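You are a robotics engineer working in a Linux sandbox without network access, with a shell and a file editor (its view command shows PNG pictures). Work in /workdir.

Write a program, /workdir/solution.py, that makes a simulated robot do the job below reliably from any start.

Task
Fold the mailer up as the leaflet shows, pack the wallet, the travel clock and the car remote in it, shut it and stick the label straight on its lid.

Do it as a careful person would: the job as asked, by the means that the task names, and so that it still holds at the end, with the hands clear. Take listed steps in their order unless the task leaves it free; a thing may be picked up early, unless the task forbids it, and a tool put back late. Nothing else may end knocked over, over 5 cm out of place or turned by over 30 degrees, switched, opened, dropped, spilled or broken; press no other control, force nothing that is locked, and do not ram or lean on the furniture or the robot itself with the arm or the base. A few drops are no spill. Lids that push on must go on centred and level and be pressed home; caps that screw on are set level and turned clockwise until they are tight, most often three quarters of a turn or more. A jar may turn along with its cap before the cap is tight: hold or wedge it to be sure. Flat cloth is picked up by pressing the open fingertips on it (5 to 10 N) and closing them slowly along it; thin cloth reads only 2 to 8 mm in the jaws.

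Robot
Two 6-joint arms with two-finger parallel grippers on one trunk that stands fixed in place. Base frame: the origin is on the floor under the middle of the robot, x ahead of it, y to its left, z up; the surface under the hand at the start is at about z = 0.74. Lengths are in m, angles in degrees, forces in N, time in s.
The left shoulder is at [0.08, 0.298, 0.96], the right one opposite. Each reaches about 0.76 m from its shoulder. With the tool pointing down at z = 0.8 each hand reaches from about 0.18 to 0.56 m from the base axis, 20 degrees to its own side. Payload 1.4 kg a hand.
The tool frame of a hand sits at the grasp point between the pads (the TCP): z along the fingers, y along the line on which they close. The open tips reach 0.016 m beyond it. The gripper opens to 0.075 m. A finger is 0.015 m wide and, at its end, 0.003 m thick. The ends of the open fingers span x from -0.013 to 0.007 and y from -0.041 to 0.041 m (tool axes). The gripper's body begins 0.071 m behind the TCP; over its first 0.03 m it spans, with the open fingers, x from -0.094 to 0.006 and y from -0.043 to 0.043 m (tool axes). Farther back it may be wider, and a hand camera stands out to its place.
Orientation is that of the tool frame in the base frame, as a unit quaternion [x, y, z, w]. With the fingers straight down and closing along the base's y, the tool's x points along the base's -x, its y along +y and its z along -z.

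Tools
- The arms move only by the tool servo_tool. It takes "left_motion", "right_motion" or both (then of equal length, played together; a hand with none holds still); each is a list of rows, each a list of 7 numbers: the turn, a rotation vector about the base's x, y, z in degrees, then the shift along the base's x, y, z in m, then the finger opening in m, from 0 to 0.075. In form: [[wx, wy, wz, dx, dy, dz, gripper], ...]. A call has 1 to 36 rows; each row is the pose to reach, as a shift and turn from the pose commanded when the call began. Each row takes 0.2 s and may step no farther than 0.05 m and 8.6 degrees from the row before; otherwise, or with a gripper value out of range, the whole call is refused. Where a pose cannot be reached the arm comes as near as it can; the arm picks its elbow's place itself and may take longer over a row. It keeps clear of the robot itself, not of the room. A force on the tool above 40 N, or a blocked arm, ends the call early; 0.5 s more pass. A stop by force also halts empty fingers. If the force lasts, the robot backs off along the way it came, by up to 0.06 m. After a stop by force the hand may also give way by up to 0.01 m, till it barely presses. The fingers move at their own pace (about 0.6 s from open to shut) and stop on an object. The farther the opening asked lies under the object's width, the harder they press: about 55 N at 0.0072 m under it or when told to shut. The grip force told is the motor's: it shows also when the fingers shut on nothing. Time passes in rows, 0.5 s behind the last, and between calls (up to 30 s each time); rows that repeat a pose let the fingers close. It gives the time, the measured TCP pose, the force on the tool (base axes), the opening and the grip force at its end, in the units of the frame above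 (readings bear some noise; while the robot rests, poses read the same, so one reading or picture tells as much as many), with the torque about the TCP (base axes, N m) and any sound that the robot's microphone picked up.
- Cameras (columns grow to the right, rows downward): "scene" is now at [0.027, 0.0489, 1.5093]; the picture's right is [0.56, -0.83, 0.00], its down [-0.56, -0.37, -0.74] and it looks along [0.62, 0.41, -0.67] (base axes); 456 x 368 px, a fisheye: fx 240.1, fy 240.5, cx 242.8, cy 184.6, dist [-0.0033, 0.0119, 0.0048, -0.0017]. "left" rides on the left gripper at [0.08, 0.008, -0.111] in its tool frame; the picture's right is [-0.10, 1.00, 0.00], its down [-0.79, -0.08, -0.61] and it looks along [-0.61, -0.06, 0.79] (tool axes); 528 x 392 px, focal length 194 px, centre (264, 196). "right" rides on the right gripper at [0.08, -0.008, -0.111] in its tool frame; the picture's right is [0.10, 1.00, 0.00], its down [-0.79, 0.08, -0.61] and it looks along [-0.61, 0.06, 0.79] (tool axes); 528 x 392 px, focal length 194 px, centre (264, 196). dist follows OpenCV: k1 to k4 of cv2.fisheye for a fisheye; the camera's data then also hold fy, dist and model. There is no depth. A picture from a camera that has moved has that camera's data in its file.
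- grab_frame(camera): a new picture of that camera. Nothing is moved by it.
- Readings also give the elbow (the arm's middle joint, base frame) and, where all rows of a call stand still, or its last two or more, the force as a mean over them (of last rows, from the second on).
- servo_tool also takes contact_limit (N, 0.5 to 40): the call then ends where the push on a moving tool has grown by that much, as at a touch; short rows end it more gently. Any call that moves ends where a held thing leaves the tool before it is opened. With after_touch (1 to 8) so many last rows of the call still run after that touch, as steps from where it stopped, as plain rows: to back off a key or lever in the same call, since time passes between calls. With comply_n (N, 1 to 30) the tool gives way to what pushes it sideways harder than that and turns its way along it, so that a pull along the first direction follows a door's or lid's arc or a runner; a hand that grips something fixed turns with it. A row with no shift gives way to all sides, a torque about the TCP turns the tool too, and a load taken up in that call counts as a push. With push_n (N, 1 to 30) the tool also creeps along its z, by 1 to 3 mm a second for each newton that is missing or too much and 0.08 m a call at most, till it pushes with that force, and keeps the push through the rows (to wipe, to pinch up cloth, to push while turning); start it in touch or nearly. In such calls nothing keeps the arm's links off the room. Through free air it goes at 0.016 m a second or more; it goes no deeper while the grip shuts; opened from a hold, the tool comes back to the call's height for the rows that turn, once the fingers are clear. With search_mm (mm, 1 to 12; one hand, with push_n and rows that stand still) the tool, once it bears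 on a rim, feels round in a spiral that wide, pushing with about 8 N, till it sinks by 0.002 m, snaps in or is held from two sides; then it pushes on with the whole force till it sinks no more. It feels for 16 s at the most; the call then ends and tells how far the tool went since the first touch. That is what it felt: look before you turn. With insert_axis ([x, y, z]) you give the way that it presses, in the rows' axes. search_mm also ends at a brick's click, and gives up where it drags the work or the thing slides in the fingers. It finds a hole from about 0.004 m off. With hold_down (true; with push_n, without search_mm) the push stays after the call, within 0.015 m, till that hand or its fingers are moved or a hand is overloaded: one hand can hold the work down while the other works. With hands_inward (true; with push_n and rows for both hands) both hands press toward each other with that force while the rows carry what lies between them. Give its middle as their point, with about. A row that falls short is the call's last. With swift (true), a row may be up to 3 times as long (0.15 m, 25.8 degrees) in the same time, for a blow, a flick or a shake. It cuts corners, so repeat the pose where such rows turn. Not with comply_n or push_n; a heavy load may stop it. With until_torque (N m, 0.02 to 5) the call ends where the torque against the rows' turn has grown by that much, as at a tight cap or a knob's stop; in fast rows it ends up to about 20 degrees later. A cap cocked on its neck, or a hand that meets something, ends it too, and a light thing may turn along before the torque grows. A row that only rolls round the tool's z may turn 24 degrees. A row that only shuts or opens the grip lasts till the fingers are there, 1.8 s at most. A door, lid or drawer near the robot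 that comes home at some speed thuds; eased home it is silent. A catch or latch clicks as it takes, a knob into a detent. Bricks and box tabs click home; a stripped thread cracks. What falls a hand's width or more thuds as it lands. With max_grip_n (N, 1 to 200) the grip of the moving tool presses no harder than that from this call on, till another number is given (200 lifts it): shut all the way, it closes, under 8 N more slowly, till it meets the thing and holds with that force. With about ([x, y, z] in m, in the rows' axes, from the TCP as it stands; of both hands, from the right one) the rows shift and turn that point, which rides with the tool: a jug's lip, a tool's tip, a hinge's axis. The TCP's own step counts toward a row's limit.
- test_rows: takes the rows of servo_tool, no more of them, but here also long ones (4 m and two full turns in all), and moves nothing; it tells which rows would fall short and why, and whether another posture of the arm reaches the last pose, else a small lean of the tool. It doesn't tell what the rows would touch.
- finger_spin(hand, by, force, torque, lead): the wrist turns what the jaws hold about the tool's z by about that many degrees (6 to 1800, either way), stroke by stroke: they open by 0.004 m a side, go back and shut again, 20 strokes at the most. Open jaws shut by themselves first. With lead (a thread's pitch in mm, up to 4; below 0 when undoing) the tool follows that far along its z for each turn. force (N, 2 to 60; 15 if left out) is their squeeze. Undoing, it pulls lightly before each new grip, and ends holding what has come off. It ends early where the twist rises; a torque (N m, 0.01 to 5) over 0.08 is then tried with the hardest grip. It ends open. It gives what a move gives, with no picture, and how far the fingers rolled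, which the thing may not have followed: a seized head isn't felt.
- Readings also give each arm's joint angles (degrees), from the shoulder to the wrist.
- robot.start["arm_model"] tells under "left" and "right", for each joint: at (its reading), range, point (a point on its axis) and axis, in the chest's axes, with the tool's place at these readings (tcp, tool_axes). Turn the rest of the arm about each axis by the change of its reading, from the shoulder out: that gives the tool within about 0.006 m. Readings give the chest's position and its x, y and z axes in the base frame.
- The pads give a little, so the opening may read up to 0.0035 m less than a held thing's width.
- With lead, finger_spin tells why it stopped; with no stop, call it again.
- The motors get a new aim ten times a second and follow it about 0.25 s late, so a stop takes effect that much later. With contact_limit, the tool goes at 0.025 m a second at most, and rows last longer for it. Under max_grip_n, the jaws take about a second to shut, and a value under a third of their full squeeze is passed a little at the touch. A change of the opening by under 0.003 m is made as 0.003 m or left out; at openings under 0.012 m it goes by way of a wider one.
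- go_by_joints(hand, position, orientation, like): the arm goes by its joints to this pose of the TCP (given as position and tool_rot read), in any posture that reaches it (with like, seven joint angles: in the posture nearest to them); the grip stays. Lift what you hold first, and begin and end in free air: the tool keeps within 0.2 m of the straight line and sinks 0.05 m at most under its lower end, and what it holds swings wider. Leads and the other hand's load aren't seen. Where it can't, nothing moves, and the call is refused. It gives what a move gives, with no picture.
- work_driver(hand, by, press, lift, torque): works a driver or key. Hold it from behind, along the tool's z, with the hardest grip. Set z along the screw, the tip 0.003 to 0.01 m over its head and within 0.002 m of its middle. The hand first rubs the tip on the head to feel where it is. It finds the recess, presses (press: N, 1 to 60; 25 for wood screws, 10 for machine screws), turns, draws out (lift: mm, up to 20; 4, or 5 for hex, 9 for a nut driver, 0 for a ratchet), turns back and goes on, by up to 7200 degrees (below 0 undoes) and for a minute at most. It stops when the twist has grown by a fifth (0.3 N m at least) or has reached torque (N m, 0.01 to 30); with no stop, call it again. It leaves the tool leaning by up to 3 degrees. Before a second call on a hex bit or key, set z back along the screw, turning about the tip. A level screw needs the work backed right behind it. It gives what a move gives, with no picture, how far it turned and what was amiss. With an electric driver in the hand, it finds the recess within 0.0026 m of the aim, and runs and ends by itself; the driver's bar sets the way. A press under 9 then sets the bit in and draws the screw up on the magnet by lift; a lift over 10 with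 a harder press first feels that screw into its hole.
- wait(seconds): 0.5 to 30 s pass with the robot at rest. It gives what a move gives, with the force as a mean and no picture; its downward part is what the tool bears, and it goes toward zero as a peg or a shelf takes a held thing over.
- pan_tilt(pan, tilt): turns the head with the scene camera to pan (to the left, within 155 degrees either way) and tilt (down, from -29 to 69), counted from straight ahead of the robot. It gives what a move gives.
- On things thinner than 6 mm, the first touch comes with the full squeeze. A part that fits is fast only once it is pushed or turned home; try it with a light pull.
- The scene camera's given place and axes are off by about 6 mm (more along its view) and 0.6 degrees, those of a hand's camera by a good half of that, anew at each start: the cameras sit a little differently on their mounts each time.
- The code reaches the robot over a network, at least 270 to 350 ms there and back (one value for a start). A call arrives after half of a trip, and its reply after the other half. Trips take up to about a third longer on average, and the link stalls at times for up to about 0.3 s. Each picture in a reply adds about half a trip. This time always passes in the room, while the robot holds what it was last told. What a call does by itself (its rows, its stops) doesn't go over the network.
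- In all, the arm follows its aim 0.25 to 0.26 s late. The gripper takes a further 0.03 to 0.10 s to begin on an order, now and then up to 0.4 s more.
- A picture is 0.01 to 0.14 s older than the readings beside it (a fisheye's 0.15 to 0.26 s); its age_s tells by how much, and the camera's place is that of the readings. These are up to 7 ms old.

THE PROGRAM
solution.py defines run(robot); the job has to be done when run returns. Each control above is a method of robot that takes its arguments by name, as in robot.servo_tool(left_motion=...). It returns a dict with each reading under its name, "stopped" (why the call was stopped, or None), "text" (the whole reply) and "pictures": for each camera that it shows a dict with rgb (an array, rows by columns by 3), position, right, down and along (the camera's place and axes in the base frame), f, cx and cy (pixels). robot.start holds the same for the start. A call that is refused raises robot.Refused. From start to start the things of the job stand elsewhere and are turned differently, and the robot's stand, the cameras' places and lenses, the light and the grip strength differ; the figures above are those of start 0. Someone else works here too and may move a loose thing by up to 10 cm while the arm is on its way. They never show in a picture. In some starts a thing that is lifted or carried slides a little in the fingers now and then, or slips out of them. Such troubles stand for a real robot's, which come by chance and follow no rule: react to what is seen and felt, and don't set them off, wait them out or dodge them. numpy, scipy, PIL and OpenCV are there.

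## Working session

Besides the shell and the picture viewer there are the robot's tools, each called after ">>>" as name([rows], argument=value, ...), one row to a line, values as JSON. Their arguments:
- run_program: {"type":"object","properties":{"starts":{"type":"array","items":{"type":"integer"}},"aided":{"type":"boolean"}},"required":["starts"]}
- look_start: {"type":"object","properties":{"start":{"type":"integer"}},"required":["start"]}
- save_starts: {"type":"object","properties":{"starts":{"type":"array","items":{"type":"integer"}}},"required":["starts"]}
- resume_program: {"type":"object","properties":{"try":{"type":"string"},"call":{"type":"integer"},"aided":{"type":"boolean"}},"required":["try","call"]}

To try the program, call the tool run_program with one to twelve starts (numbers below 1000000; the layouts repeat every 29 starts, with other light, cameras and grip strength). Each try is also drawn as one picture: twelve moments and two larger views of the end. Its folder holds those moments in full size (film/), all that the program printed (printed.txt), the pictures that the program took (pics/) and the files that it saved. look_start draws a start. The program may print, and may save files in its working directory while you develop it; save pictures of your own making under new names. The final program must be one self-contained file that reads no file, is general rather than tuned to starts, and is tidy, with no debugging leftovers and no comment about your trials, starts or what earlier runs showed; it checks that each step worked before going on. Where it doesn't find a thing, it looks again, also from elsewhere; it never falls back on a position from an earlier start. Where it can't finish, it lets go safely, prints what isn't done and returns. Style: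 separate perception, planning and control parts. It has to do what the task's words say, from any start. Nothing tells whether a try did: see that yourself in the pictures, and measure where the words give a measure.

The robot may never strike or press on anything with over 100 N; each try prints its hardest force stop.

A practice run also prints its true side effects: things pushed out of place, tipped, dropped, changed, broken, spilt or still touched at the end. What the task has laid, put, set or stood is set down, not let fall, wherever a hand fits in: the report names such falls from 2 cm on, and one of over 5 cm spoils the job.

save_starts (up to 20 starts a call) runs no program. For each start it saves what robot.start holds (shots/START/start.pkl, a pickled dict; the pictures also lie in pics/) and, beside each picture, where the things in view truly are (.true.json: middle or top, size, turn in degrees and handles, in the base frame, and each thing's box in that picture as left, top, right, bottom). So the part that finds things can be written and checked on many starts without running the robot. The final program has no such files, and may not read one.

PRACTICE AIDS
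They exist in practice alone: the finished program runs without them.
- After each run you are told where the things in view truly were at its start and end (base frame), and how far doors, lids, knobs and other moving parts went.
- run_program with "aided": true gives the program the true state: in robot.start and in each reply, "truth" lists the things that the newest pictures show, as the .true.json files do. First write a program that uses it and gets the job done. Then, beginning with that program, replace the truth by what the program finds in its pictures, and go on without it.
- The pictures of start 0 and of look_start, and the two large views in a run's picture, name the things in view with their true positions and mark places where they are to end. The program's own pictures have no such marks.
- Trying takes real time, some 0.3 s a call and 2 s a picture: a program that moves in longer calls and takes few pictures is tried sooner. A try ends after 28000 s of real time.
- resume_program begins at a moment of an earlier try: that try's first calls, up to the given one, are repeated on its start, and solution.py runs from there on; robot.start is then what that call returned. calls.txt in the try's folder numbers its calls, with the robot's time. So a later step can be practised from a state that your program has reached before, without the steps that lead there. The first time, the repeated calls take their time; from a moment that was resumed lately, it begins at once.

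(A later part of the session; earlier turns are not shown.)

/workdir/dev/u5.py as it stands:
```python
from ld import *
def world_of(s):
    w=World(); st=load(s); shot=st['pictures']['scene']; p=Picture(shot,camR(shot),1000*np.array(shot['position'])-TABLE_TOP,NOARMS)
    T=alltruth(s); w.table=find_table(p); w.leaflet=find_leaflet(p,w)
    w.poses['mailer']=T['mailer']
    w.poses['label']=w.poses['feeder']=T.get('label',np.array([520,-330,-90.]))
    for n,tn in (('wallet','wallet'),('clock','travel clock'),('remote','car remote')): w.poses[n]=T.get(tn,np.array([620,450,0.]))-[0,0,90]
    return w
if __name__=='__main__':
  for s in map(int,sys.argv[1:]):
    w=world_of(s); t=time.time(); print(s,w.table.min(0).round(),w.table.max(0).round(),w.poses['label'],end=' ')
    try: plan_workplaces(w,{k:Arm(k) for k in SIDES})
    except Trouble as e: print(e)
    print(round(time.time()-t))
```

```bash
cd /workdir; sed -n 300,520p src/3_planning.py
```

```text
    back = sweep(lambda a: at(a, 0), peak - 8, 70, 10)
    return [at(0, off=14).drawn_back(50), at(0, off=14).but(dwell=1), *overfold(at, 5, peak, 5), *back, back[-1].drawn_back(80)]


def push_lid_back(wall, lid):
    """The shut fingertips bend the upright lid back, so that its wing is out of the side's way."""
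    def at(bend, off=0, force=0, **timing):
        R, t = panel_frames({'back': wall, 'lid': bend})['lid']
        return Aim(R @ [60, 195, BOARD + 3 + off] + t, stance(50, 30, 90), force=-force * R[:, 2], **timing)

    return [at(lid, 45), at(lid, 5), at(-24, force=3.5, pace=6, dwell=6), at(lid, 45)]


def hoist_side(inner):
    """The jaws take the inner wall and draw the outer wall up by it, which breaks the outer wall's crease."""
    def at(outer, fold, grip=0, push=0, radius=48, **timing):
        (c, s), (c2, s2) = cs(outer), cs(outer + fold)
        return Aim((98 + 77 * c + radius * c2, 0, 2 + 77 * s + radius * s2), rot(Y, 90 - outer - fold) @ stance(35), grip,
                   (-push * c, 0, -push * s), depth=16, **timing)

    return [at(0, inner, 30, radius=110), at(0, inner, 30, dwell=2), at(0, inner, dwell=3),
            *sweep(lambda a: at(0, a), inner + 3, 80), *sweep(lambda a: at(a, 80), 5, 20),
            *sweep(lambda a: at(a, 100 - a, push=3), 25, 70, dwell=3),
            *sweep(lambda a: at(a, ramp(a, [35, 65], [50, 35])), 65, 35), at(35, 50, 30, dwell=3), at(35, 50, 30, radius=110, pace=20)]


def on_roll(z, grip, press=0, **timing):
    """The palm on the rolled-over side, a finger each side of it."""
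    return Aim((96, -32, z), stance(44), grip, (0, 0, -press), edge=8, depth=76, **timing)


def roll_side():
    """The open jaws catch outer and inner wall as a V, stand it up and close it."""
    def fork(x, z, lean, grip=75, force=(0, 0, 0), y=5, **timing):
        return Aim((x, y, z), rot(Y, lean) @ stance(36), grip, force, finger=1, **timing)

    def vee(outer, fold, height, push):
        up, inward = cs(outer), cs(outer + 90)
        top = [98, 1.5] + 72 * up + 6 * cs(outer + ramp(fold, [105, 170], [12, 55]))
        inner_tip = top + 48 * cs(outer + fold) + 2 * cs(outer + fold - 90)
        across = [98, 1.5] + height * up - 1.5 * inward - inner_tip
        return fork(*inner_tip, -bearing(*across), np.hypot(*across), (push * inward[0], 0, push * inward[1]),
                    ramp(fold, [105, 170], [5, 10]))

    return [fork(200, 150, 30, 20), fork(197, 90, 30, 20, pace=20, dwell=2), fork(170, 94, 40, 45, pace=6),
            fork(134, 97, 50, force=(-1, 0, 0), pace=6), fork(112, 83, 50, force=(-1, 0, -1), pace=6, dwell=2),
            vee(45, 105, 66, 1).but(pace=6, dwell=4),
            *sweep(lambda a: vee(a, ramp(a, [45, 65], [105, 98]), ramp(a, [45, 70], [66, 55]), 2), 50, 90, pace=5, dwell=2),
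            *sweep(lambda f: vee(90, f, ramp(f, [100, 165], [55, 29]), 1), 105, 165, pace=4, dwell=3), on_roll(88, 16, dwell=3)]


def seat_palm():
    return [on_roll(84, 22), on_roll(76, 22, pace=5), on_roll(75, 22, 10, pace=5, dwell=2)]


def press_roll(press):
    """A light squeeze keeps the tabs over their slots while the palm presses them in; then the jaws let it slide."""
    return [on_roll(73, 0, 12, dwell=7), on_roll(73, 0, press, dwell=12)], [on_roll(73, 14, press, dwell=12)]


def leave_roll():
    return [on_roll(73, 26, 12, dwell=1), on_roll(78, 26, dwell=1), on_roll(90, 26), on_roll(170, 26, pace=20).shifted((0, -28, 0))]


def on_tuck(grip, press=0, up=0, angle=0, **timing):
    c, s = cs(angle)
    return Aim((45 + up, 49 - (32 + up) * s, 167.5 + (32 + up) * c), rot(X, angle) @ stance(0, 50, 90), grip, (0, 0, -press), **timing)


def hold_tuck(wall=90, lid=0, bend=0, press=8):
    """The jaws take the tuck flap where it is, stand the back wall upright, with a bend in the lid, and press down."""
    def at(aim, *angles):
        (R0, t0), (R, t) = (panel_frames({'back': a, 'lid': b})['lid'] for a, b in ((90, 0), angles))
        return aim.moved(R @ R0.T, t - R @ R0.T @ t0).but(force=aim.force)

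    return [*(at(aim, wall, lid) for aim in (on_tuck(30, up=50, pace=20), on_tuck(30, dwell=3), on_tuck(0, dwell=3))),
            at(on_tuck(0, 3), 90, bend), at(on_tuck(0, press, dwell=1), 90, bend)]


def fold_wing(peak):
    def at(a, effort=1, out=48, up=55, off=0):
        marks = [0, 40, 100, 160]
        axes = stance(0, ramp(a, marks, [42, 48, 52, 65]), 30, ramp(a, marks, [-22, -25, -30, -50]))
        wing = part(RIGHT, 'wing')
        return behind_panel(wing, {'back': 90, wing: a}, (87 + out, 120 + up), axes, effort * ramp(a, [0, 15, 160], [0, 3.5, 3]), off)

    return [Aim((210, 70, 170), stance(0, 45, 30, -25)), at(0, 0, 90, off=20).but(pace=20), at(0, 0, off=12).but(pace=20),
            *overfold(at, 5, peak, 6), *sweep(lambda a: at(a, 0), peak - 10, 80, 10), at(80, 0, off=20),
            at(80, 0, up=120, off=70)]


def on_wing(angle, grip=0, press=0):
    c, s = cs(angle)
    return Aim((87 + 42 * c, 49 - 42 * s, 124.5), rot(Z, 90 - angle) @ stance(55), grip, (0, 0, -press), dwell=2)


def hold_wing(angle):
    """The jaws take the wing where it is and swing it out, clear of the tuck flap's way."""
    return [on_wing(angle, 25).drawn_back(90, dwell=0, pace=20), on_wing(angle, 25), on_wing(angle), on_wing(78, press=2)]


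def leave_wing():
    """The wing is swung back in, so that it goes down inside the side."""
    loose = on_wing(92, 9)
    return [on_wing(92), loose, loose.drawn_back(40, dwell=0), on_wing(70, 9).drawn_back(90, dwell=0, pace=20)]


def crease_tuck():
    """From the hold on the tuck flap, bends it forward and lets go."""
    return [*sweep(lambda a: on_tuck(0, 6, angle=a), 0, 70, pace=8, dwell=2), *sweep(lambda a: on_tuck(0, angle=a), 65, 45, pace=8),
            on_tuck(30, angle=45, dwell=2), on_tuck(30, up=55, angle=45, pace=20), on_tuck(75, up=55, angle=20, pace=20)]


def lid_points(lid, tuck, on_flap, on_lid):
    """(y, z) of two points on the outer faces of the tuck flap and of the lid, so far from the crease between them."""
    crease = np.array([49, 72.5]) + 95 * cs(lid + 90)
    return crease + on_flap * cs(lid + tuck + 90) + 1.5 * cs(lid + tuck), crease - on_lid * cs(lid + 90) + 1.5 * cs(lid)


def across_lid(point, forward, grip, force, finger=1, lean=25):
    return Aim((0, *point), rot(X, forward) @ stance(0, lean, 90), grip, (0, *force), finger=finger, edge=5, pace=8)


def push_tuck(angle, effort=1., off=0, radius=42):
    """The front finger on the tuck flap, the other behind the lid."""
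    c, s = cs(angle)
    point = lid_points(0, angle, radius, 0)[0] + [ramp(angle, [50, 90], [2, 0]), 0] + off * cs(angle)
    force = effort * ramp(angle, [38, 70], [1, 5.5])
    return across_lid(point, ramp(angle, [60, 115], [0, -8]), 75, (-0.8 * force * c, -force * s), lean=ramp(angle, [35, 100], [52, 48]))


def fold_tuck():
    return [push_tuck(15, 0, 20, 85).but(pace=20), push_tuck(38, 0, 15).but(pace=20, dwell=2), *sweep(push_tuck, 40, 140, pace=8, dwell=3),
            *sweep(lambda a: push_tuck(a, 0), 130, 80, 10, pace=8), push_tuck(80, 0, 8, 34).but(dwell=2),
            *sweep(lambda a: push_tuck(a, ramp(a, [80, 120], [0, 0.5]), radius=34), 80, 115, pace=8, dwell=2)]


def clasp_lid(lid, wider=0, push=0):
    """The jaws round the V of lid and tuck flap."""
    on_flap, on_lid = lid_points(lid, 122, 34, 22)
    across = on_lid - on_flap
    return across_lid(on_flap, bearing(*across), np.hypot(*across) + wider, (0.3 * push, -push - ramp(lid, [0, 20], [0, 4])),
                      lean=ramp(lid, [5, 50], [48, 28]))


def push_lid(lid, press, forward=0, grip=60):
    return across_lid(lid_points(lid, 0, 0, 24)[1], forward, grip, (0, -press), finger=-1)


def lower_lid():
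    return sweep(clasp_lid, 5, 70, pace=8, dwell=2)


def press_lid_home(press=12):
    return [push_lid(70, 4, 20, 38), push_lid(70, 4, 10, 48), push_lid(70, 4), *sweep(lambda a: push_lid(a, 6), 75, 90, pace=5),
            push_lid(90, press).but(dwell=3), push_lid(90, 0), push_lid(90, 0).shifted((0, 0, 50))]


def watch_points():
    """Places beside the mailer from which a hand's camera sees it whole, the best first."""
    return [Aim(point, stance(*angles), 75, pace=30, dwell=2)
            for point, angles in (((200, 15, 165), (18, 45, 62)), ((210, -40, 190), (30, 35, 45)), ((180, 30, 210), (10, 30, 80)))]


# ---- The items and the label -----------------------------------------------------------------------------------------

# Where each item lies in the box, and the leads of the fingers with which it can be put there.
PACKING = {'remote': (np.eye(3), np.array([38, 3, 7.]), (40,)),
           'clock': (np.eye(3), np.array([-28, 3, 7.]), (40,)),
           'wallet': (rot(X, 13) @ rot(Z, -90), np.array([0, 9, 31.]), (20, 10, 28, 0))}
ANY_LEAD = (20, 30, 10, 40, 0, -12, -24)


def grasp(name, forward):
    """The jaws across an item, in its frame."""
    return Aim((0, 0.3 * forward, ramp(forward, [-24, -6, 12, 40], [9, 5.5, 5.5, 8.5])), stance(forward), min(ITEM_SIZES[name][0] + 24, 75))


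def load_of(name, forward):
    """Spheres in the tool's frame that cover an item in the jaws."""
    (R, p), (width, length, height) = grasp(name, forward).tool, ITEM_SIZES[name]
    middles = np.array([(x * (width / 2 - 10), y * (length / 2 - 10), height / 2) for x in (-1, 0, 1) for y in (-1, -1 / 3, 1 / 3, 1)])
    return np.c_[(middles - p) @ R, np.full(len(middles), 14.)]


def take_up(hold):
    return [hold.drawn_back(70, dwell=2), hold.drawn_back(12), hold.but(pace=4, dwell=1), hold.but(grip=0, dwell=3),
            hold.shifted((0, 0, 35), grip=0)]


def is_gripped(name, width):
    """Whether an opening of the jaws fits an item. The wallet squashes."""
    return -10 < width - ITEM_SIZES[name][0] < 5


def put_down(hold, width):
    return [hold.shifted((0, 0, 35), grip=0), hold.but(grip=0, pace=7, dwell=2), hold.but(grip=width + 12, dwell=3),
            hold.drawn_back(70, grip=width + 12, pace=15)]


def put_in_box(name, forward):
    R, t, _ = PACKING[name]
    hold, loose = grasp(name, forward).moved(R, t).but(grip=0), ITEM_SIZES[name][0] + 5
    over = hold.shifted((0, -8, 86 - t[2]), pace=15)
    return [over.shifted((0, -70, 25)), over.but(dwell=1), hold.but(pace=8, dwell=2), hold.but(grip=loose, dwell=3),
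            over.but(grip=loose, pace=10), over.shifted((0, -70, 25), grip=loose, pace=20)]


def rake(axes, start, end):
    """A fingertip on top of an item draws it over the table."""
    top = Aim((*start[:2], 16), axes)
    pull = 2 * unit(np.r_[end[:2] - start[:2], 0])
    there = top.shifted(np.r_[end[:2] - start[:2], 0])
    return [top.shifted((0, 0, 35)), top, top.but(force=np.array([0, 0, -5.]), dwell=1), there.but(force=pull - [0, 0, 5], dwell=1),
            there, there.shifted((0, 0, 40))]


def peel_label():
    """In the label's frame: the lower finger goes under its free end, and the jaws shut on that and lift it off the feeder."""
    def at(y, up, grip=0, **timing):
```

```bash
cd /workdir; cat src/5_job.py
```

```text
# ======================================================================================================================
# The job
# ======================================================================================================================

class Worker:
    """What all steps share: doing manoeuvres on the mailer, looking at it and trying again."""

    def __init__(self, robot):
        self.world = World()
        self.rig = Rig(robot, self.world)
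        self.hands, self.poses, self.folds = self.rig.hands, self.world.poses, self.world.folds
        self.eyes = Eyes(self.rig, self.world)
        self.planner = Planner(self.world, self.hands)
        self.holds = {}                     # for each hand that holds the mailer, the mailer's pose as that hand has it

    def go_on(self, plans, **options):
        plans = {side: placed(aims, side, self.holds.get(side, self.poses['mailer'])) for side, aims in plans.items()}
        if len(plans) == 1:
            self.rig.follow(*plans.popitem(), **options)
        else:
            self.rig.move(plans)

    def do(self, plans):
        for side, aims in plans.items():
            self.rig.travel(side, aims[0].for_side(side).placed(self.poses['mailer']))
        self.go_on({side: aims[1:] for side, aims in plans.items()})

    def hold(self, plans):
        self.do(plans)
        self.holds.update({side: self.poses['mailer'] for side in plans})

    def release(self, plans):
        self.go_on({side: aims[-2::-1] for side, aims in plans.items()})
        for side in plans:
            del self.holds[side]

    def let_go(self, side, hold, folds):
        """Ends a hold, after which some folds are expected to spring to other angles, and looks."""
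        if side in self.holds:
            self.release({side: hold})
            self.folds.update(folds)
            self.look()

    def slide(self, holds, stage):
        """The hands that hold the mailer at these waypoints take it to its place for a stage."""
        if not self.planner.is_placed(stage):
            for side in set(SIDES) - set(holds):
                self.go_to(side, parked(side))
            start = self.poses['mailer']
            route = poses_between(start, start + pose_change(start, self.planner.places[stage]))
            self.rig.move({side: [aim.for_side(side).placed(pose) for pose in route] for side, aim in holds.items()})
            self.poses['mailer'] = route[-1]
            self.holds.update({side: route[-1] for side in holds})

    def go_to(self, side, aim):
        if np.linalg.norm(self.hands[side].aim.tool[1] - aim.tool[1]) > 25:
            self.rig.travel(side, aim)

    def park(self):
        for side in SIDES:
            self.go_to(side, parked(side))

    def look(self, scans=None):
        """Measures the mailer with all cameras, if need be again with the free hands out of the way."""
        for where in (self.planner.watch_point, parked, self.planner.watch_point):
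            for side in SIDES:
                if side not in self.holds:
                    self.go_to(side, where(side))
            if self.eyes.track_mailer(self.eyes.pictures('scene', *SIDES), scans or {}):
                return
        raise Trouble('the mailer is not to be made out')

    def back_off(self):
        for side, hand in self.hands.items():
            middles, radii = hand.spheres()
            if hand.adrift or len(hand.load) or min(clearance(middles, radii, self.world.obstacles()), (middles[:, 2] - radii).min()) < 10:
                self.rig.withdraw(side)
        self.holds.clear()

    def attempt(self, step, *arguments):
        """Does a step, and gets the hands free if it is interrupted. Tells whether it ran through."""
        try:
            step(*arguments)
            return True
        except Trouble as trouble:
            print(f'Interrupted: {trouble}.')
            self.back_off()
            return False

    def insist(self, step):
        """Does a step, and if it breaks down takes it up once more from what the cameras show."""
        if not self.attempt(step):
            if self.planner.places:
                self.look()
            step()

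    def until(self, done, step, check, failure, tries=4):
        """Repeats a step, which is told how often it has been tried, and a check, till it has worked."""
        for count in range(tries):
            if done():
                return
            self.attempt(step, count)
            check()
        if not done():
            raise Trouble(failure)

    def crease(self, name, least, step, scan, tries=4):
        """Repeats a step till a fold stands at an angle at least."""
        def check():
            self.world.loose.add(name)
            self.look({name: scan})

        self.until(lambda: self.folds[name] >= least, step, check, f'the {name} panel does not stay folded', tries)


class Preparer(Worker):
    """Finding the things, making room and bringing the blank to where it is folded."""

    HEAD_POSES = ((0, 60), (25, 52), (-25, 52))

    def survey(self):
        self.park()
        self.rig.turn_head(*self.HEAD_POSES[0])
        picture, = self.eyes.pictures('scene')
        self.world.table = find_table(picture)
        self.world.leaflet = find_leaflet(picture, self.world)
        self.poses['mailer'] = self.look_round('mailer', self.eyes.find_blank, picture)
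        self.poses['feeder'] = self.poses['label'] = self.look_round('label', self.eyes.find_feeder, picture)
        self.locate(*ITEM_SIZES)

    def look_round(self, name, find, picture):
        """What a finder makes of the picture, or else of new ones with the hands parked and the head turned."""
        found = find(picture)
        if found is None:
            self.park()
            for head in self.HEAD_POSES:
                self.rig.turn_head(*head)
                if (found := find(*self.eyes.pictures('scene'))) is not None:
                    break
            self.rig.turn_head(*self.HEAD_POSES[0])
        if found is None:
            raise Trouble(f'the {name} is not to be seen')
        return found

    def locate(self, *names):
        """Finds items, with the hands out of the way."""
        self.park()
        picture, = self.eyes.pictures('scene')
        for name in names:
            self.poses[name] = self.look_round(name, partial(self.eyes.find_item, name), picture)

    def calibrate(self):
        """Measures the errors of the arms and the cameras from views of the flat blank."""
        self.eyes.calibration.placings.append(self.poses['mailer'])
        self.eyes.calibrate('scene')
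        for side in SIDES:
            seen = 0
            for view in itertools.chain(self.planner.calibration_views(side), self.planner.calibration_views(side, 14)):
                if not self.attempt(self.rig.travel, side, view):
                    continue
                self.eyes.notice_shift()
                seen += self.eyes.calibrate(side)
                if seen == 8:
                    break
            if seen < 5:
                raise Trouble(f'the {NAME[side]} hand does not see the blank')
            self.go_to(side, parked(side))
        self.eyes.calibrate('scene')
        picture, = self.eyes.pictures('scene')
        self.poses['feeder'] = self.poses['label'] = self.look_round('label', self.eyes.find_feeder, picture)

    def pick_up(self, name, leads):
        """Takes up an item, if some grasp has room, and gives that grasp."""
        for _ in range(5):
            self.locate(name)
            choices = self.planner.grasps(name, self.poses[name], leads, self.world.obstacles(but=(name,)))
            if not choices:
                return None
            side, lead, turn = choices[0]
            hand, planned = self.hands[side], self.poses[name]
            self.go_to(-side, parked(-side))
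            self.rig.travel(side, take_up(grasp(name, lead).placed(planned + [0, 0, turn]))[0])
            if not self.eyes.close_up(name, side) or np.linalg.norm(pose_change(planned, self.poses[name]) * [1, 1, 2]) > 35:
                self.go_to(side, parked(side))
                continue
            *close, lift = take_up(grasp(name, lead).placed(self.poses[name] + [0, 0, turn]))
            self.rig.move({side: close})
            if is_gripped(name, hand.width):
                hand.load = load_of(name, lead)
                self.rig.move({side: [lift]})
                return side, lead, turn
            self.rig.withdraw(side)
        raise Trouble(f'the {name} cannot be taken up')

    def carry(self, name, side, aims):
        """Takes the item in a hand to the first waypoint, and sets it down by the others."""
        hand = self.hands[side]
        self.rig.travel(side, aims[0], but=(name,), pace=25)
        if not is_gripped(name, hand.width):
            raise Trouble(f'the {name} has slipped out of the jaws')
        hand.load = NOTHING
        self.rig.move({side: aims[1:]})

    def put_aside(self, name, space):
        """Moves an item to where it is out of the way and can be taken up for packing."""
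        for _ in range(4):
            if choice := self.pick_up(name, ANY_LEAD):
                break
            side, aims, end = self.planner.raking(name)
            self.rig.travel(side, aims[0])
            self.rig.move({side: aims[1:]})
            self.poses[name] = end
            self.go_to(side, parked(side))
        else:
            raise Trouble(f'the {name} is out of reach')
        side, lead, turn = choice
        pose = self.planner.resting_place(name, side, lead, turn, space)
        pose = self.poses[name] + [0, 0, turn] if pose is None else pose
        self.carry(name, side, put_down(grasp(name, lead).placed(pose), ITEM_SIZES[name][0]))
        self.poses[name] = pose
        self.go_to(side, parked(side))

    def clear_the_way(self, stage, route=()):
        """Puts aside the items that lie in the way of the work from a stage on, and of the blank's route."""
        stages = list(self.planner.stages)
        space = self.planner.work_space(stages[stages.index(stage):], route)
        self.locate(*ITEM_SIZES)
        for name in sorted(ITEM_SIZES, key=lambda name: -abs(self.poses[name][1])):
            self.until(lambda: clearance(*space, self.world.shape(name)) > 14, lambda _: self.put_aside(name, space),
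                       lambda: self.locate(name), f'the {name} lies in the way')

    def place_blank(self):
        def stroke(_):
            route = self.planner.blank_route()
            self.clear_the_way('prise', route)
            plans, end = self.planner.drag_stroke(route)
            for side, aims in plans.items():
                self.rig.travel(side, aims[0])
            self.rig.move({side: aims[1:] for side, aims in plans.items()})
            self.poses['mailer'] = end

        self.planner.plan_places()
        self.until(lambda: self.planner.is_placed('prise'), stroke, self.look, 'the blank does not get to its place', 12)


class Job(Preparer):
    """The steps of the leaflet."""

    def raise_inner_walls(self):
        """They are the handles by which the blank is held."""
        def prise(side, attempt):
            hold = {-side: hold_far_outer_wall(16 + 2 * attempt)}
            self.hold(hold)
            self.do({side: prise_inner_wall(8 + 1.2 * attempt)})
            self.release(hold)

        self.clear_the_way('prise')
        self.look()
        for side in SIDES:
            self.crease(part(side, 'inner'), 30, lambda attempt: prise(side, attempt), range(0, 75, 4), 5)

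    def take_inner_walls(self, stage):
        """Both hands hold the blank by the upright inner walls, at its place for a stage."""
        self.go_on({side: [on_inner_wall(90, press=2)] for side in self.holds})
        self.hold({side: hold_inner_wall(self.folds[part(side, 'inner')]) for side in SIDES if side not in self.holds})
        self.slide({side: on_inner_wall(90, press=1) for side in SIDES}, stage)

    def anchor_blank(self):
        """The right hand alone goes on holding the blank down, which would otherwise rock back on its lid."""
        self.go_on({RIGHT: [on_inner_wall(ANCHORED, press=2), on_inner_wall(ANCHORED, press=12, dwell=1)]})
        self.release({LEFT: hold_inner_wall(50)})
        self.folds['right inner'] = ANCHORED

    def break_long_creases(self):
        def tilt(wall):
            lead = TILTS[wall][1]
            self.take_inner_walls(wall)
            for side in SIDES:
                self.go_on({side: regrip_inner_wall(0, lead)})
            self.go_on({side: tilt_base(wall) for side in SIDES})
            for side in SIDES:
                self.go_on({side: regrip_inner_wall(lead, 0)})
            self.anchor_blank()

        def move(_):
            self.take_inner_walls('walls')
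            self.anchor_blank()

        self.clear_the_way('front')
        self.look()
        for wall in TILTS:
            self.crease(wall, 20, lambda _: tilt(wall), range(0, 60, 4))
        self.until(lambda: self.planner.is_placed('walls'), move, self.look, 'the blank does not get to its place')

    def raise_long_walls(self):
        def push(wall, count):
            if RIGHT not in self.holds:
                self.hold({RIGHT: hold_inner_wall(self.folds['right inner'], ANCHORED, 12)})
                self.look()
            self.do({LEFT: {'front': push_front_wall, 'back': push_back_wall}[wall](self.folds[wall], 149 + 2 * count)})

        self.world.loose.add('lid')
        for wall in ('back', 'front'):
            self.crease(wall, 77, partial(push, wall), range(20, 104, 4))
        self.let_go(RIGHT, hold_inner_wall(50, ANCHORED, 12), {'right inner': 52})

    def hold_front(self, side, stage):
        """A hand holds the box by its front wall, at its place for a stage."""
        if side not in self.holds:
            hold = hold_front_wall(self.folds['front'])
            self.hold({side: hold[:-1]})
            self.slide({side: hold_front_wall(90, 1)[-1]}, stage)
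            self.go_on({side: hold[-1:]})
            self.folds['front'] = 90
            self.look()

    def under_tuck(self, side, aims):
        """A hand does a manoeuvre while the other holds the box down by the tuck flap."""
        self.hold({-side: hold_tuck(self.folds['back'], self.folds['lid'])})
        self.do({side: aims})
        self.release({-side: hold_tuck()})

    def place_box(self, stage):
        def move(_):
            self.hold_front(LEFT, stage)
            self.release({LEFT: hold_front_wall(90)})

        self.until(lambda: self.planner.is_placed(stage), move, self.look, 'the box does not get to its place')

    def held(self, side, aims):
        """A hand does a manoeuvre on its side of the box while the other holds the front wall."""
        self.hold_front(-side, NAME[side])
        self.do({side: aims})

    def fold_ears(self, side):
        """Till a side is built, the back wall would give way under its ear, and is held by way of the tuck flap."""
        def back_ear(count):
            if wall_is_free and -side not in self.holds:
                self.hold({-side: hold_tuck(self.folds['back'], self.folds['lid'], 9, 10)})
                self.folds.update({'back': 89, 'lid': 9})
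                self.look()
            elif not wall_is_free:
                self.hold_front(-side, NAME[side])
            self.do({side: fold_back_ear(148 + 3 * count)})

        wall_is_free = self.folds[part(-side, 'outer')] < 90
        if wall_is_free:
            self.place_box(NAME[side])
        self.crease(part(side, 'back ear'), 60, back_ear, range(0, 104, 6))
        if wall_is_free:
            self.let_go(-side, hold_tuck(87, 6, 9), {'back': 82, 'lid': 6})
        self.crease(part(side, 'front ear'), 60, lambda count: self.held(side, fold_front_ear(143 + 3 * count)), range(0, 104, 6))

    def roll_side_in(self, side):
        """Rolls the side wall over the ears and presses it till its tabs click into the base."""
        outer, top, inner = (part(side, name) for name in ('outer', 'top', 'inner'))

        def hoist(_):
            if 2 * self.folds['back'] + self.folds['lid'] > 174:
                self.held(side, push_lid_back(self.folds['back'], self.folds['lid']))
                self.folds['lid'] = -5
            self.held(side, hoist_side(self.folds[inner]))

        def roll(_):
            self.crease(outer, 22, hoist, range(0, 70, 4), 3)
            self.held(side, roll_side() + seat_palm())
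            self.folds.update({outer: 55, top: 40, inner: 75})
            for press, squeeze in ((29, 6), (32, 8), (35, 11), (36, 7)):
                for aims in press_roll(press):
                    if self.rig.clicks == clicks:
                        self.go_on({side: aims}, max_grip_n=squeeze)
            self.go_on({side: leave_roll()})

        def check():
            if self.rig.clicks == clicks:
                self.look({outer: range(0, 94, 4), inner: range(40, 110, 4)})

        clicks = self.rig.clicks
        self.until(lambda: self.rig.clicks > clicks, roll, check, f'the {NAME[side]} side does not latch', 3)
        self.world.loose -= {name for name in PANELS if name.startswith(NAME[side])}
        self.folds.update({name: 90 for name in (outer, top, inner, part(side, 'front ear'), part(side, 'back ear'))})
        self.let_go(-side, hold_front_wall(90), {'front': 88, 'back': 87})

    def build_side(self, side):
        if self.folds[part(side, 'outer')] < 90:
            self.clear_the_way(NAME[side])
            self.look()
            self.fold_ears(side)
            self.roll_side_in(side)

    def pack(self, name):
        def put_in(_):
            self.place_box('pack')
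            choice = self.pick_up(name, PACKING[name][2])
            if choice:
                side, lead, _ = choice
                self.carry(name, side, [aim.placed(self.poses['mailer']) for aim in put_in_box(name, lead)])
            else:
                self.put_aside(name, self.planner.work_space(['pack'], ()))

        def check():
            self.look()
            if self.eyes.sees_in_box(name):
                del self.poses[name]

        self.until(lambda: name not in self.poses, put_in, check, f'the {name} does not get into the box', 6)

    def fold_wings(self):
        self.place_box('shut')
        for side in SIDES:
            self.crease(part(side, 'wing'), 76, lambda n: self.under_tuck(side, fold_wing(151 + 4 * n)), range(0, 110, 4))

    def shut_lid(self):
        def close(_):
            self.hold({RIGHT: hold_tuck(self.folds['back'], self.folds['lid'])})
            self.hold({LEFT: hold_wing(self.folds['left wing'])})
            self.go_on({RIGHT: crease_tuck() + fold_tuck()})
            del self.holds[RIGHT]
            self.rig.trim(RIGHT, frame(self.poses['mailer'])[0].T[1:])
            self.go_on({RIGHT: [clasp_lid(0, wider, wider / 14).but(dwell=1) for wider in (36, 28, 20, 15, 10, 5, 0)]})
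            self.go_on({LEFT: leave_wing()})
            self.holds.clear()
            self.go_on({RIGHT: lower_lid()})
            self.rig.trim(RIGHT, np.eye(3)[2:])
            self.go_on({RIGHT: press_lid_home()})
            self.folds.update({'lid': 90, 'tuck': 90, **both('wing', 90)})

        self.crease('lid', 80, close, range(0, 94, 3), 1)

    def take_label(self):
        def peel(_):
            self.rig.travel(RIGHT, peel_label()[0].placed(self.poses['label']))
            self.eyes.close_up('label', RIGHT)
            self.rig.move({RIGHT: placed(peel_label(), RIGHT, self.poses['label'])})

        def check():
            if not self.eyes.close_up('label', RIGHT):
                del self.poses['label']
                self.hands[RIGHT].load = LABEL_LOAD

        self.until(lambda: 'label' not in self.poses, peel, check, 'the label does not come off its feeder')

    def stick_label(self):
        """One hand lays the label on the lid, and the other pins it there and then presses it on all over."""
        self.take_label()
        self.do({RIGHT: lay_label()})
        self.hands[RIGHT].load = NOTHING
        pin = dab(10 - LABEL_SPOT, 22, 8)
        self.hold({LEFT: pin})
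        self.go_on({RIGHT: leave_label()})
        self.release({LEFT: pin})
        self.look()
        box = self.poses['mailer']
        label = self.eyes.find_stuck_label(np.r_[to_world(box, [LABEL_SPOT, 0, 0])[:2], box[2]])
        if label is None:
            raise Trouble('the label is not on the lid')
        self.go_to(RIGHT, parked(RIGHT))
        self.rig.travel(LEFT, placed(press_label(), LEFT, label)[0])
        self.rig.move({LEFT: placed(press_label(), LEFT, label)})
        print(f'The label is on the lid, turned by {wrap(label[2] - box[2]):.0f} degrees.')

    def steps(self):
        return [('find the things', self.survey), ('measure the arms', self.calibrate), ('lay the blank straight', self.place_blank),
                ('raise the inner walls', self.raise_inner_walls), ('break the long creases', self.break_long_creases),
                ('raise the long walls', self.raise_long_walls),
                *((f'build the {NAME[side]} side', partial(self.build_side, side)) for side in SIDES),
                *((f'pack the {name}', partial(self.pack, name)) for name in PACKING),
                ('fold the wings', self.fold_wings), ('shut the lid', self.shut_lid), ('stick the label on', self.stick_label)]


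def run(robot):
    job = Job(robot)
    steps = job.steps()
    try:
        while steps:
            job.insist(steps[0][1])
            del steps[0]
    except (Trouble, robot.Refused) as trouble:
        print(f'Giving up: {trouble}. Not done: {", ".join(title for title, _ in steps)}.')
    try:
        job.back_off()
        job.park()
    except (Trouble, robot.Refused) as trouble:
        print(f'The hands are not parked: {trouble}.')
```

```bash
cd /workdir; cat src/4_control.py; cat dev/mk.sh; cat dev/mock.py
```

```text
# ======================================================================================================================
# Control
# ======================================================================================================================

NOTHING = np.zeros((0, 4))


class Hand:
    """One arm: its readings, its last waypoint and what its motors were last told.

    The joints are springs with friction. The motors are told to go beyond a waypoint by what the wanted force bends the
    arm, and to lead in the way that each joint last turned.
    """

    LAG = np.array([0.15, 0.28, 0.24, 0.17, 0.22, 0.2])

    def __init__(self, side):
        self.side, self.name = side, NAME[side]
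        self.arm = self.nominal = Arm(side)
        self.load = NOTHING

    def read(self, reply):
        self.pose = (Rotation.from_quat(reply[f'{self.name}_tool_rot']).as_matrix(),
                     1000 * np.array(reply[f'{self.name}_position']) - TABLE_TOP)
        joints = np.delete(reply[f'{self.name}_joint angles'], 2) - [0, 0, 0, 0, 90, 0]
        self.motors = (joints * [self.side, 1, 1, 1, self.side, self.side] + self.nominal.solve(*self.pose)) / 2
        self.width = 1000 * reply[f'{self.name}_width']

    def rest(self, grip):
        """Takes the measured pose as the commanded one."""
        self.sent, self.lead, self.grip = self.nominal.solve(*self.pose), np.zeros(6), grip
        self.settle(self.arm.from_motors(self.sent))

    def settle(self, q):
        R, p = self.arm.tool(q)
        self.q, self.aim = q, Aim(p, R, self.grip, depth=16)

    def bent_motors(self):
        """The motors' angles, less what the links give under the load that the motors' springs show."""
        return self.motors - Arm.SAG * (self.sent - self.LAG * self.lead - self.motors) / (Arm.GIVE - Arm.SAG)

    def tool(self):
        return self.arm.tool(self.arm.from_motors(self.bent_motors()))

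    def miss(self):
        """The way from where the tool's point is to where it should be."""
        R, p = self.tool()
        return self.aim.point - p - R @ self.aim.at

    def spheres(self):
        return self.arm.spheres(self.q, max(self.grip, self.width), self.load)

    def solve(self, R, p):
        q = self.arm.solve(R, p).clip(Arm.LOW, Arm.HIGH)
        if np.linalg.norm(self.arm.tool(q)[1] - p, axis=-1).max() > 10:
            raise Trouble(f'the {self.name} hand cannot reach that far')
        return q

    def steps(self, q, grip, torques=0):
        """Rows of motor angles and opening that go through joint angles."""
        rows = []
        for joints, motors in zip(q, self.arm.to_motors(q) + Arm.GIVE * torques):
            self.lead, self.q = np.clip(self.lead + (joints - self.q) / 0.08, -1, 1), joints
            rows.append([*(motors + self.LAG * self.lead).clip(Arm.LOW + [0, 0, 5, 0, 0, 0], Arm.HIGH), grip])
        self.grip = grip
        return rows

    def rows_for(self, aim):
        (R0, p0), (R, p) = self.aim.tool, aim.tool
        effort = np.r_[aim.force - self.aim.force, 10 * (aim.torque - self.aim.torque)]
        need = max(np.linalg.norm(p - p0) / aim.pace, np.linalg.norm(turn_between(R0, R)) / 6, np.linalg.norm(effort) / 2.5)
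        return max(1, int(np.ceil(need - 1e-6)))

    def straight_to(self, aim, count, dwell):
        share = np.minimum(np.arange(1, count + dwell + 1) / count, 1)[:, None]
        R0, p0 = self.aim.tool
        R = rotation(share * turn_between(R0, aim.axes)) @ R0
        point, force, torque = (a + share * (b - a) for a, b in ((p0 + R0 @ aim.at, aim.point), (self.aim.force, aim.force),
                                                                 (self.aim.torque, aim.torque)))
        q = self.solve(R, point - R @ aim.at)
        rows = self.steps(q, aim.grip, self.arm.torques(self.arm.links(q), point, force, torque))
        self.aim = aim
        return rows

    def by_joints(self, route, grip, pace):
        rows = []
        for a, b in zip(route, route[1:]):
            R, p = self.arm.tool(np.linspace(a, b, 11))
            need = max(np.linalg.norm(np.diff(p, axis=0), axis=1).max() / pace,
                       np.linalg.norm(turn_between(R[:-1], R[1:]), axis=1).max() / 7.5)
            count = int(np.ceil(10 * need + 0.5))
            share = np.minimum(np.arange(1, count + 2) / (count - 0.5), 1)[:, None]
            rows += self.steps(a + share * (b - a), grip)
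        self.settle(route[-1])
        return rows


class Rig:
    """Both arms and the cameras."""

    def __init__(self, robot, world):
        self.robot, self.world = robot, world
        self.hands = {side: Hand(side) for side in SIDES}
        self.clicks = 0
        self.gentle = set()                 # the hands whose grip is limited
        self.read(robot.start)
        for hand in self.hands.values():
            hand.rest(hand.width)
            self.anchor(hand)

    def read(self, reply):
        self.clicks += str(reply.get('heard', '')).count('click')
        for hand in self.hands.values():
            hand.read(reply)

    def grab(self, camera):
        name = NAME.get(camera, camera)
        return self.robot.grab_frame(camera=name)['pictures'][name]

    def turn_head(self, pan, tilt):
        self.read(self.robot.pan_tilt(pan=pan, tilt=tilt))
        self.read(self.robot.wait(seconds=0.5))

    def anchor(self, hand):
        """Makes sure of the commanded pose, from which all rows count. The hand is in free air."""
        R, p = hand.nominal.tool(hand.sent)
        self.read(self.robot.go_by_joints(hand=hand.name, position=((p + TABLE_TOP) / 1000).tolist(),
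                                          orientation=Rotation.from_matrix(R).as_quat().tolist()))
        hand.adrift = False

    def play(self, rows, **options):
        """Sends each hand's rows of motor angles and opening. The shorter list waits at its end."""
        count = max(map(len, rows.values()))
        tracks = {side: np.array([[*self.hands[side].sent, r[0][6]], *r] + [r[-1]] * (count - len(r))) for side, r in rows.items()}
        splits = np.ones(count)
        for side, track in tracks.items():
            R, p = self.hands[side].nominal.tool(track[:, :6])
            splits = np.max([splits, np.linalg.norm(np.diff(p, axis=0), axis=1) / 45,
                             np.linalg.norm(turn_between(R[:-1], R[1:]), axis=1) / 8.2], axis=0)
        times = np.concatenate([n + np.arange(1, k + 1) / k for n, k in enumerate(np.ceil(splits).astype(int))])
        tracks = {side: np.stack([np.interp(times, np.arange(count + 1), column) for column in track.T], 1)
                  for side, track in tracks.items()}
        while count := min(36, *map(len, tracks.values())):
            done = self.send({side: track[:count] for side, track in tracks.items()}, options)
            tracks = {side: track[done:] for side, track in tracks.items()}

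    def send(self, tracks, options):
        """One call. Gives the number of rows done: after a slip from the jaws the rest is still to do."""
        motions = {}
        for side, track in tracks.items():
            hand = self.hands[side]
            (R0, p0), (R, p) = hand.nominal.tool(hand.sent), hand.nominal.tool(track[:, :6])
            motions[f'{hand.name}_motion'] = np.hstack([turn_between(R0, R), (p - p0) / 1000, track[:, 6:].clip(0, 75) / 1000]).tolist()
            hand.sent = track[-1, :6]
        if 'max_grip_n' in options:
            self.gentle |= set(tracks)
        elif self.gentle & set(tracks):
            options, self.gentle = {**options, 'max_grip_n': 200}, self.gentle - set(tracks)
        reply = self.robot.servo_tool(**motions, **options)
        self.read(reply)
        stop = reply['stopped'] or next((key for key in reply if 'out of reach' in key), None)
        if not stop:
            return len(track)
        if 'held thing' not in stop or any(len(self.hands[side].load) for side in tracks):
            for hand in self.hands.values():
                hand.rest(hand.grip if hand.width > hand.grip else hand.width)
                hand.adrift = True
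            raise Trouble(stop)
        done, back = int(re.search(r'row (\d+)', stop)[1]), {}
        for side, hand in self.hands.items():
            goal = tracks[side][done - 1] if side in tracks else [*hand.sent, hand.grip]
            hand.sent, hand.adrift = hand.nominal.solve(*hand.pose), True
            back[side] = list(np.linspace([*hand.sent, goal[6]], goal, 6)[1:])
        self.play(back)
        return done

    def move(self, plans, **options):
        """Takes hands straight through their waypoints; in step if they have equally many."""
        plans = {side: aims for side, aims in plans.items() if aims}
        groups = [list(plans)] if len(set(map(len, plans.values()))) == 1 else [[side] for side in plans]
        rows = {side: [] for side in plans}
        try:
            for group in groups:
                for aims in zip(*(plans[side] for side in group)):
                    count = max(self.hands[side].rows_for(aim) for side, aim in zip(group, aims))
                    for side, aim in zip(group, aims):
                        rows[side] += self.hands[side].straight_to(aim, count, max(a.dwell for a in aims))
        except Trouble:
            for hand in self.hands.values():
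                hand.settle(hand.arm.from_motors(hand.motors))
            raise
        if rows:
            self.play(rows, **options)

    def follow(self, side, aims, **options):
        """Takes a hand through waypoints, and sees to it that it gets to those with a stay."""
        start = 0
        for count, aim in enumerate(aims, 1):
            if aim.stay:
                self.move({side: aims[start:count]})
                self.trim(side, unit(aim.force)[None], limit=1 + 2 * np.linalg.norm(aim.force))
                self.read(self.robot.wait(seconds=aim.stay))
                start = count
        self.move({side: aims[start:]}, **options)

    def travel(self, side, aim, but=(), pace=35):
        """Takes a hand through free air to a waypoint."""
        hand = self.hands[side]
        route = arm_route(hand, hand.solve(*aim.tool), max(aim.grip, hand.width), self.world.obstacles(but), self.hands[-side])
        rows = hand.by_joints(route, aim.grip, pace)
        self.play({side: rows + rows[-1:] * aim.dwell})
        if hand.adrift:
            self.anchor(hand)

    def trim(self, side, directions, tolerance=2, limit=12):
        """Corrects the force of the last waypoint till the tool's point is there, as seen along some directions."""
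        hand = self.hands[side]
        for _ in range(3):
            miss = directions @ hand.miss()
            if np.linalg.norm(miss) < tolerance:
                break
            levers = hand.arm.torques(hand.arm.links(hand.q), hand.aim.point, directions)
            give = 1000 * (levers * np.radians(Arm.GIVE)) @ levers.T
            force = hand.aim.force + np.linalg.solve(give, miss) @ directions
            self.move({side: [hand.aim.but(force=force * min(1, limit / np.linalg.norm(force)), dwell=2)]})

    def set_down(self, side):
        """Lowers what a hand carries till it touches something."""
        hand = self.hands[side]
        R, p = hand.tool()
        hand.settle(hand.arm.solve(R, p))
        with contextlib.suppress(Trouble):
            self.move({side: [Aim((*p[:2], 20), R, hand.grip, depth=16, pace=5)]}, contact_limit=5)

    def withdraw(self, side):
        """Eases off, lets go and draws the fingers back, wherever they are."""
        hand = self.hands[side]
        if len(hand.load) and hand.width > 20:
            self.set_down(side)
        R, p = hand.tool()
        here = Aim(p, R, hand.grip, depth=16, dwell=1)
        opened = here.but(grip=min(75, hand.width + 14), dwell=3)
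        ways = [opened.shifted(way, dwell=0) for way in (-70 * R[:, 2], (0, 0, 70), -30 * R[:, 2])]
        hand.load = NOTHING
        hand.settle(hand.arm.solve(R, p))
        self.move({side: [here, opened] + [way for way in ways if hand.arm.slack(hand.arm.solve(*way.tool)) > 1][:1]})
#!/bin/bash
# dev build: mk.sh "devrun arguments" [extra file]
cd /workdir
{ cat src/[0-9]*.py; echo; echo "import sys,time,pickle; sys.path.insert(0,'/workdir/dev'); import wrap as W; np.set_printoptions(suppress=True,precision=2,linewidth=400); cv2.setNumThreads(1)"
  echo "import types; _m=types.ModuleType('sol'); _m.__dict__.update(globals()); sys.modules['sol']=_m"
  echo "for _v in list(globals().values()):"; echo "    if isinstance(_v,type) and _v.__module__==__name__: _v.__module__='sol'"
  cat dev/devrun.py; [ -n "$2" ] && cat $2; echo "def run(robot): devrun(robot,$1)"; } > solution.py
python -m py_compile solution.py
from ld import *
from u5 import world_of
import traceback,os
def surveyed(s):
    w=world_of(s); f=f'/workdir/dev/worlds/{s}.pkl'
    if os.path.exists(f):
        w.table,lf=pickle.load(open(f,'rb')); w.leaflet=[(Solid(o,0,270,50),R,t) for o,R,t in lf]
    else: w.leaflet=[]
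    return w
class Fake:
    class Refused(Exception): pass
    def __init__(s,st):
        s.start={k:v for k,v in st.items() if k!='pictures'}; s.H={k:Hand(k) for k in SIDES}; s.t=0; s.job=None; s.n=0; s.worst={}
        for h in s.H.values(): h.read(st); h.g=75; h.obj=0
    def reply(s):
        r={'stopped':None}
        for k,h in s.H.items():
            R,p=h.pose; q=h.nominal.solve(R,p); r[h.name+'_tool_rot']=Rotation.from_matrix(R).as_quat(); r[h.name+'_position']=(p+TABLE_TOP)/1000
            r[h.name+'_joint angles']=np.insert(q*[k,1,1,1,k,k]+[0,0,0,0,90,0],2,0); r[h.name+'_width']=max(h.g,h.obj)/1000
        s.n+=1; return r
    def note(s,key,v):
        key=(s.stage,key); s.worst[key]=min(s.worst.get(key,1e9),v)
    def servo_tool(s,**k):
        n=len(next(iter(k.values()))); s.t+=0.2*n+0.9; B={}
        for side,h in s.H.items():
            m=np.array(k.get(h.name+'_motion',[[0]*6+[h.g/1000]]*n)); R=rotation(m[:,:3])@h.pose[0]; p=h.pose[1]+1000*m[:,3:6]
            q=h.nominal.solve(R,p); a=s.job.hands[side].arm; s.note('slack',h.nominal.slack(q).min()); qq=a.from_motors(q)
            B[side]=[a.spheres(x,1000*g) for x,g in zip(qq,m[:,6])]; h.pose=R[-1],p[-1]; h.g=1000*m[-1,6]
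            if h.name+'_motion' in k and 'label' in s.job.poses:
                M=np.array([b[0] for b in B[side]]); [s.note(f'F{i}{h.name[0]}',clearance(M,B[side][0][1],[o]).min()) for i,o in enumerate(s.job.world.furniture())]
        s.note('arms',min((cdist(a[0],b[0])-a[1][:,None]-b[1]).min() for a,b in zip(B[1],B[-1])))
        return s.reply()
    def go_by_joints(s,**k): s.t+=1; return s.reply()
    def pan_tilt(s,**k): s.t+=1; return s.reply()
    def wait(s,**k): s.t+=1; return s.reply()
EXPECT={'inner':47,'ear':85,'wing':84,'outer':35,'lid':90}
def dry(start,upto=99):
    r=Fake(load(start)); r.stage='init'; job=r.job=Job(r); w=surveyed(start); job.world.table=w.table; job.world.leaflet=w.leaflet; job.poses.update(w.poses); E=job.eyes; ev=[]
    job.survey=job.park; E.calibrate=lambda c:True; E.notice_shift=lambda:0; E.pictures=lambda *c:[None]*len(c); E.find_feeder=lambda p:job.poses['label']; E.find_item=lambda n,p:job.poses[n]
    def close_up(n,side):
        if n!='label': r.H[side].obj=ITEM_SIZES[n][0]
        return n!='label' or r.H[side].g>5
    E.close_up=close_up; E.sees_in_box=lambda n:bool(np.linalg.norm(r.last_drop-job.poses['mailer'][:2])<60); E.find_stuck_label=lambda g:g; r.last_drop=np.zeros(2)
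    carry=job.carry
    def c2(n,side,aims): carry(n,side,aims); r.H[side].obj=0; r.last_drop=aims[2].point[:2]; ev.append(f'{n[:3]}>{aims[1].point[:2].round()}')
    job.carry=c2
    for fn in ('raking','drag_stroke'):
        def mk(f,fn):
            def g(*a): ev.append(fn[:4]); return f(*a)
            return g
        setattr(job.planner,fn,mk(getattr(job.planner,fn),fn))
    def track(p,scans):
        r.t+=1.5
        for n in scans: job.folds[n]=EXPECT.get(n.split()[-1]) or (35 if job.folds[n]<20 else 82)
        if job.folds['lid']<0: job.folds['lid']=-2
        return True
    E.track_mailer=track
    go=job.go_on
    def g2(pl,**o):
        go(pl,**o)
        if o: job.rig.clicks+=1
    job.go_on=g2; T=[]
    for title,f in job.steps()[:upto]:
        r.stage=title; t0=time.process_time()
        try: f()
        except Exception as e:
            print(start,'FAIL',title,repr(e)); 
            if not isinstance(e,Trouble): traceback.print_exc()
            break
        T.append(f'{r.t:.0f}/{time.process_time()-t0:.0f}')
    print(start,*T,'calls',r.n,*ev); print('   ',{k:tuple(map(int,v)) for k,v in job.planner.places.items() if (v!=USUAL_PLACE).any()},{f'{a[:14]}:{b}':round(float(v)) for (a,b),v in r.worst.items() if v<{'slack':1,'arms':6}.get(b,4)})
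    return job
if __name__=='__main__':
    for s in map(int,sys.argv[1:]): dry(s)
```

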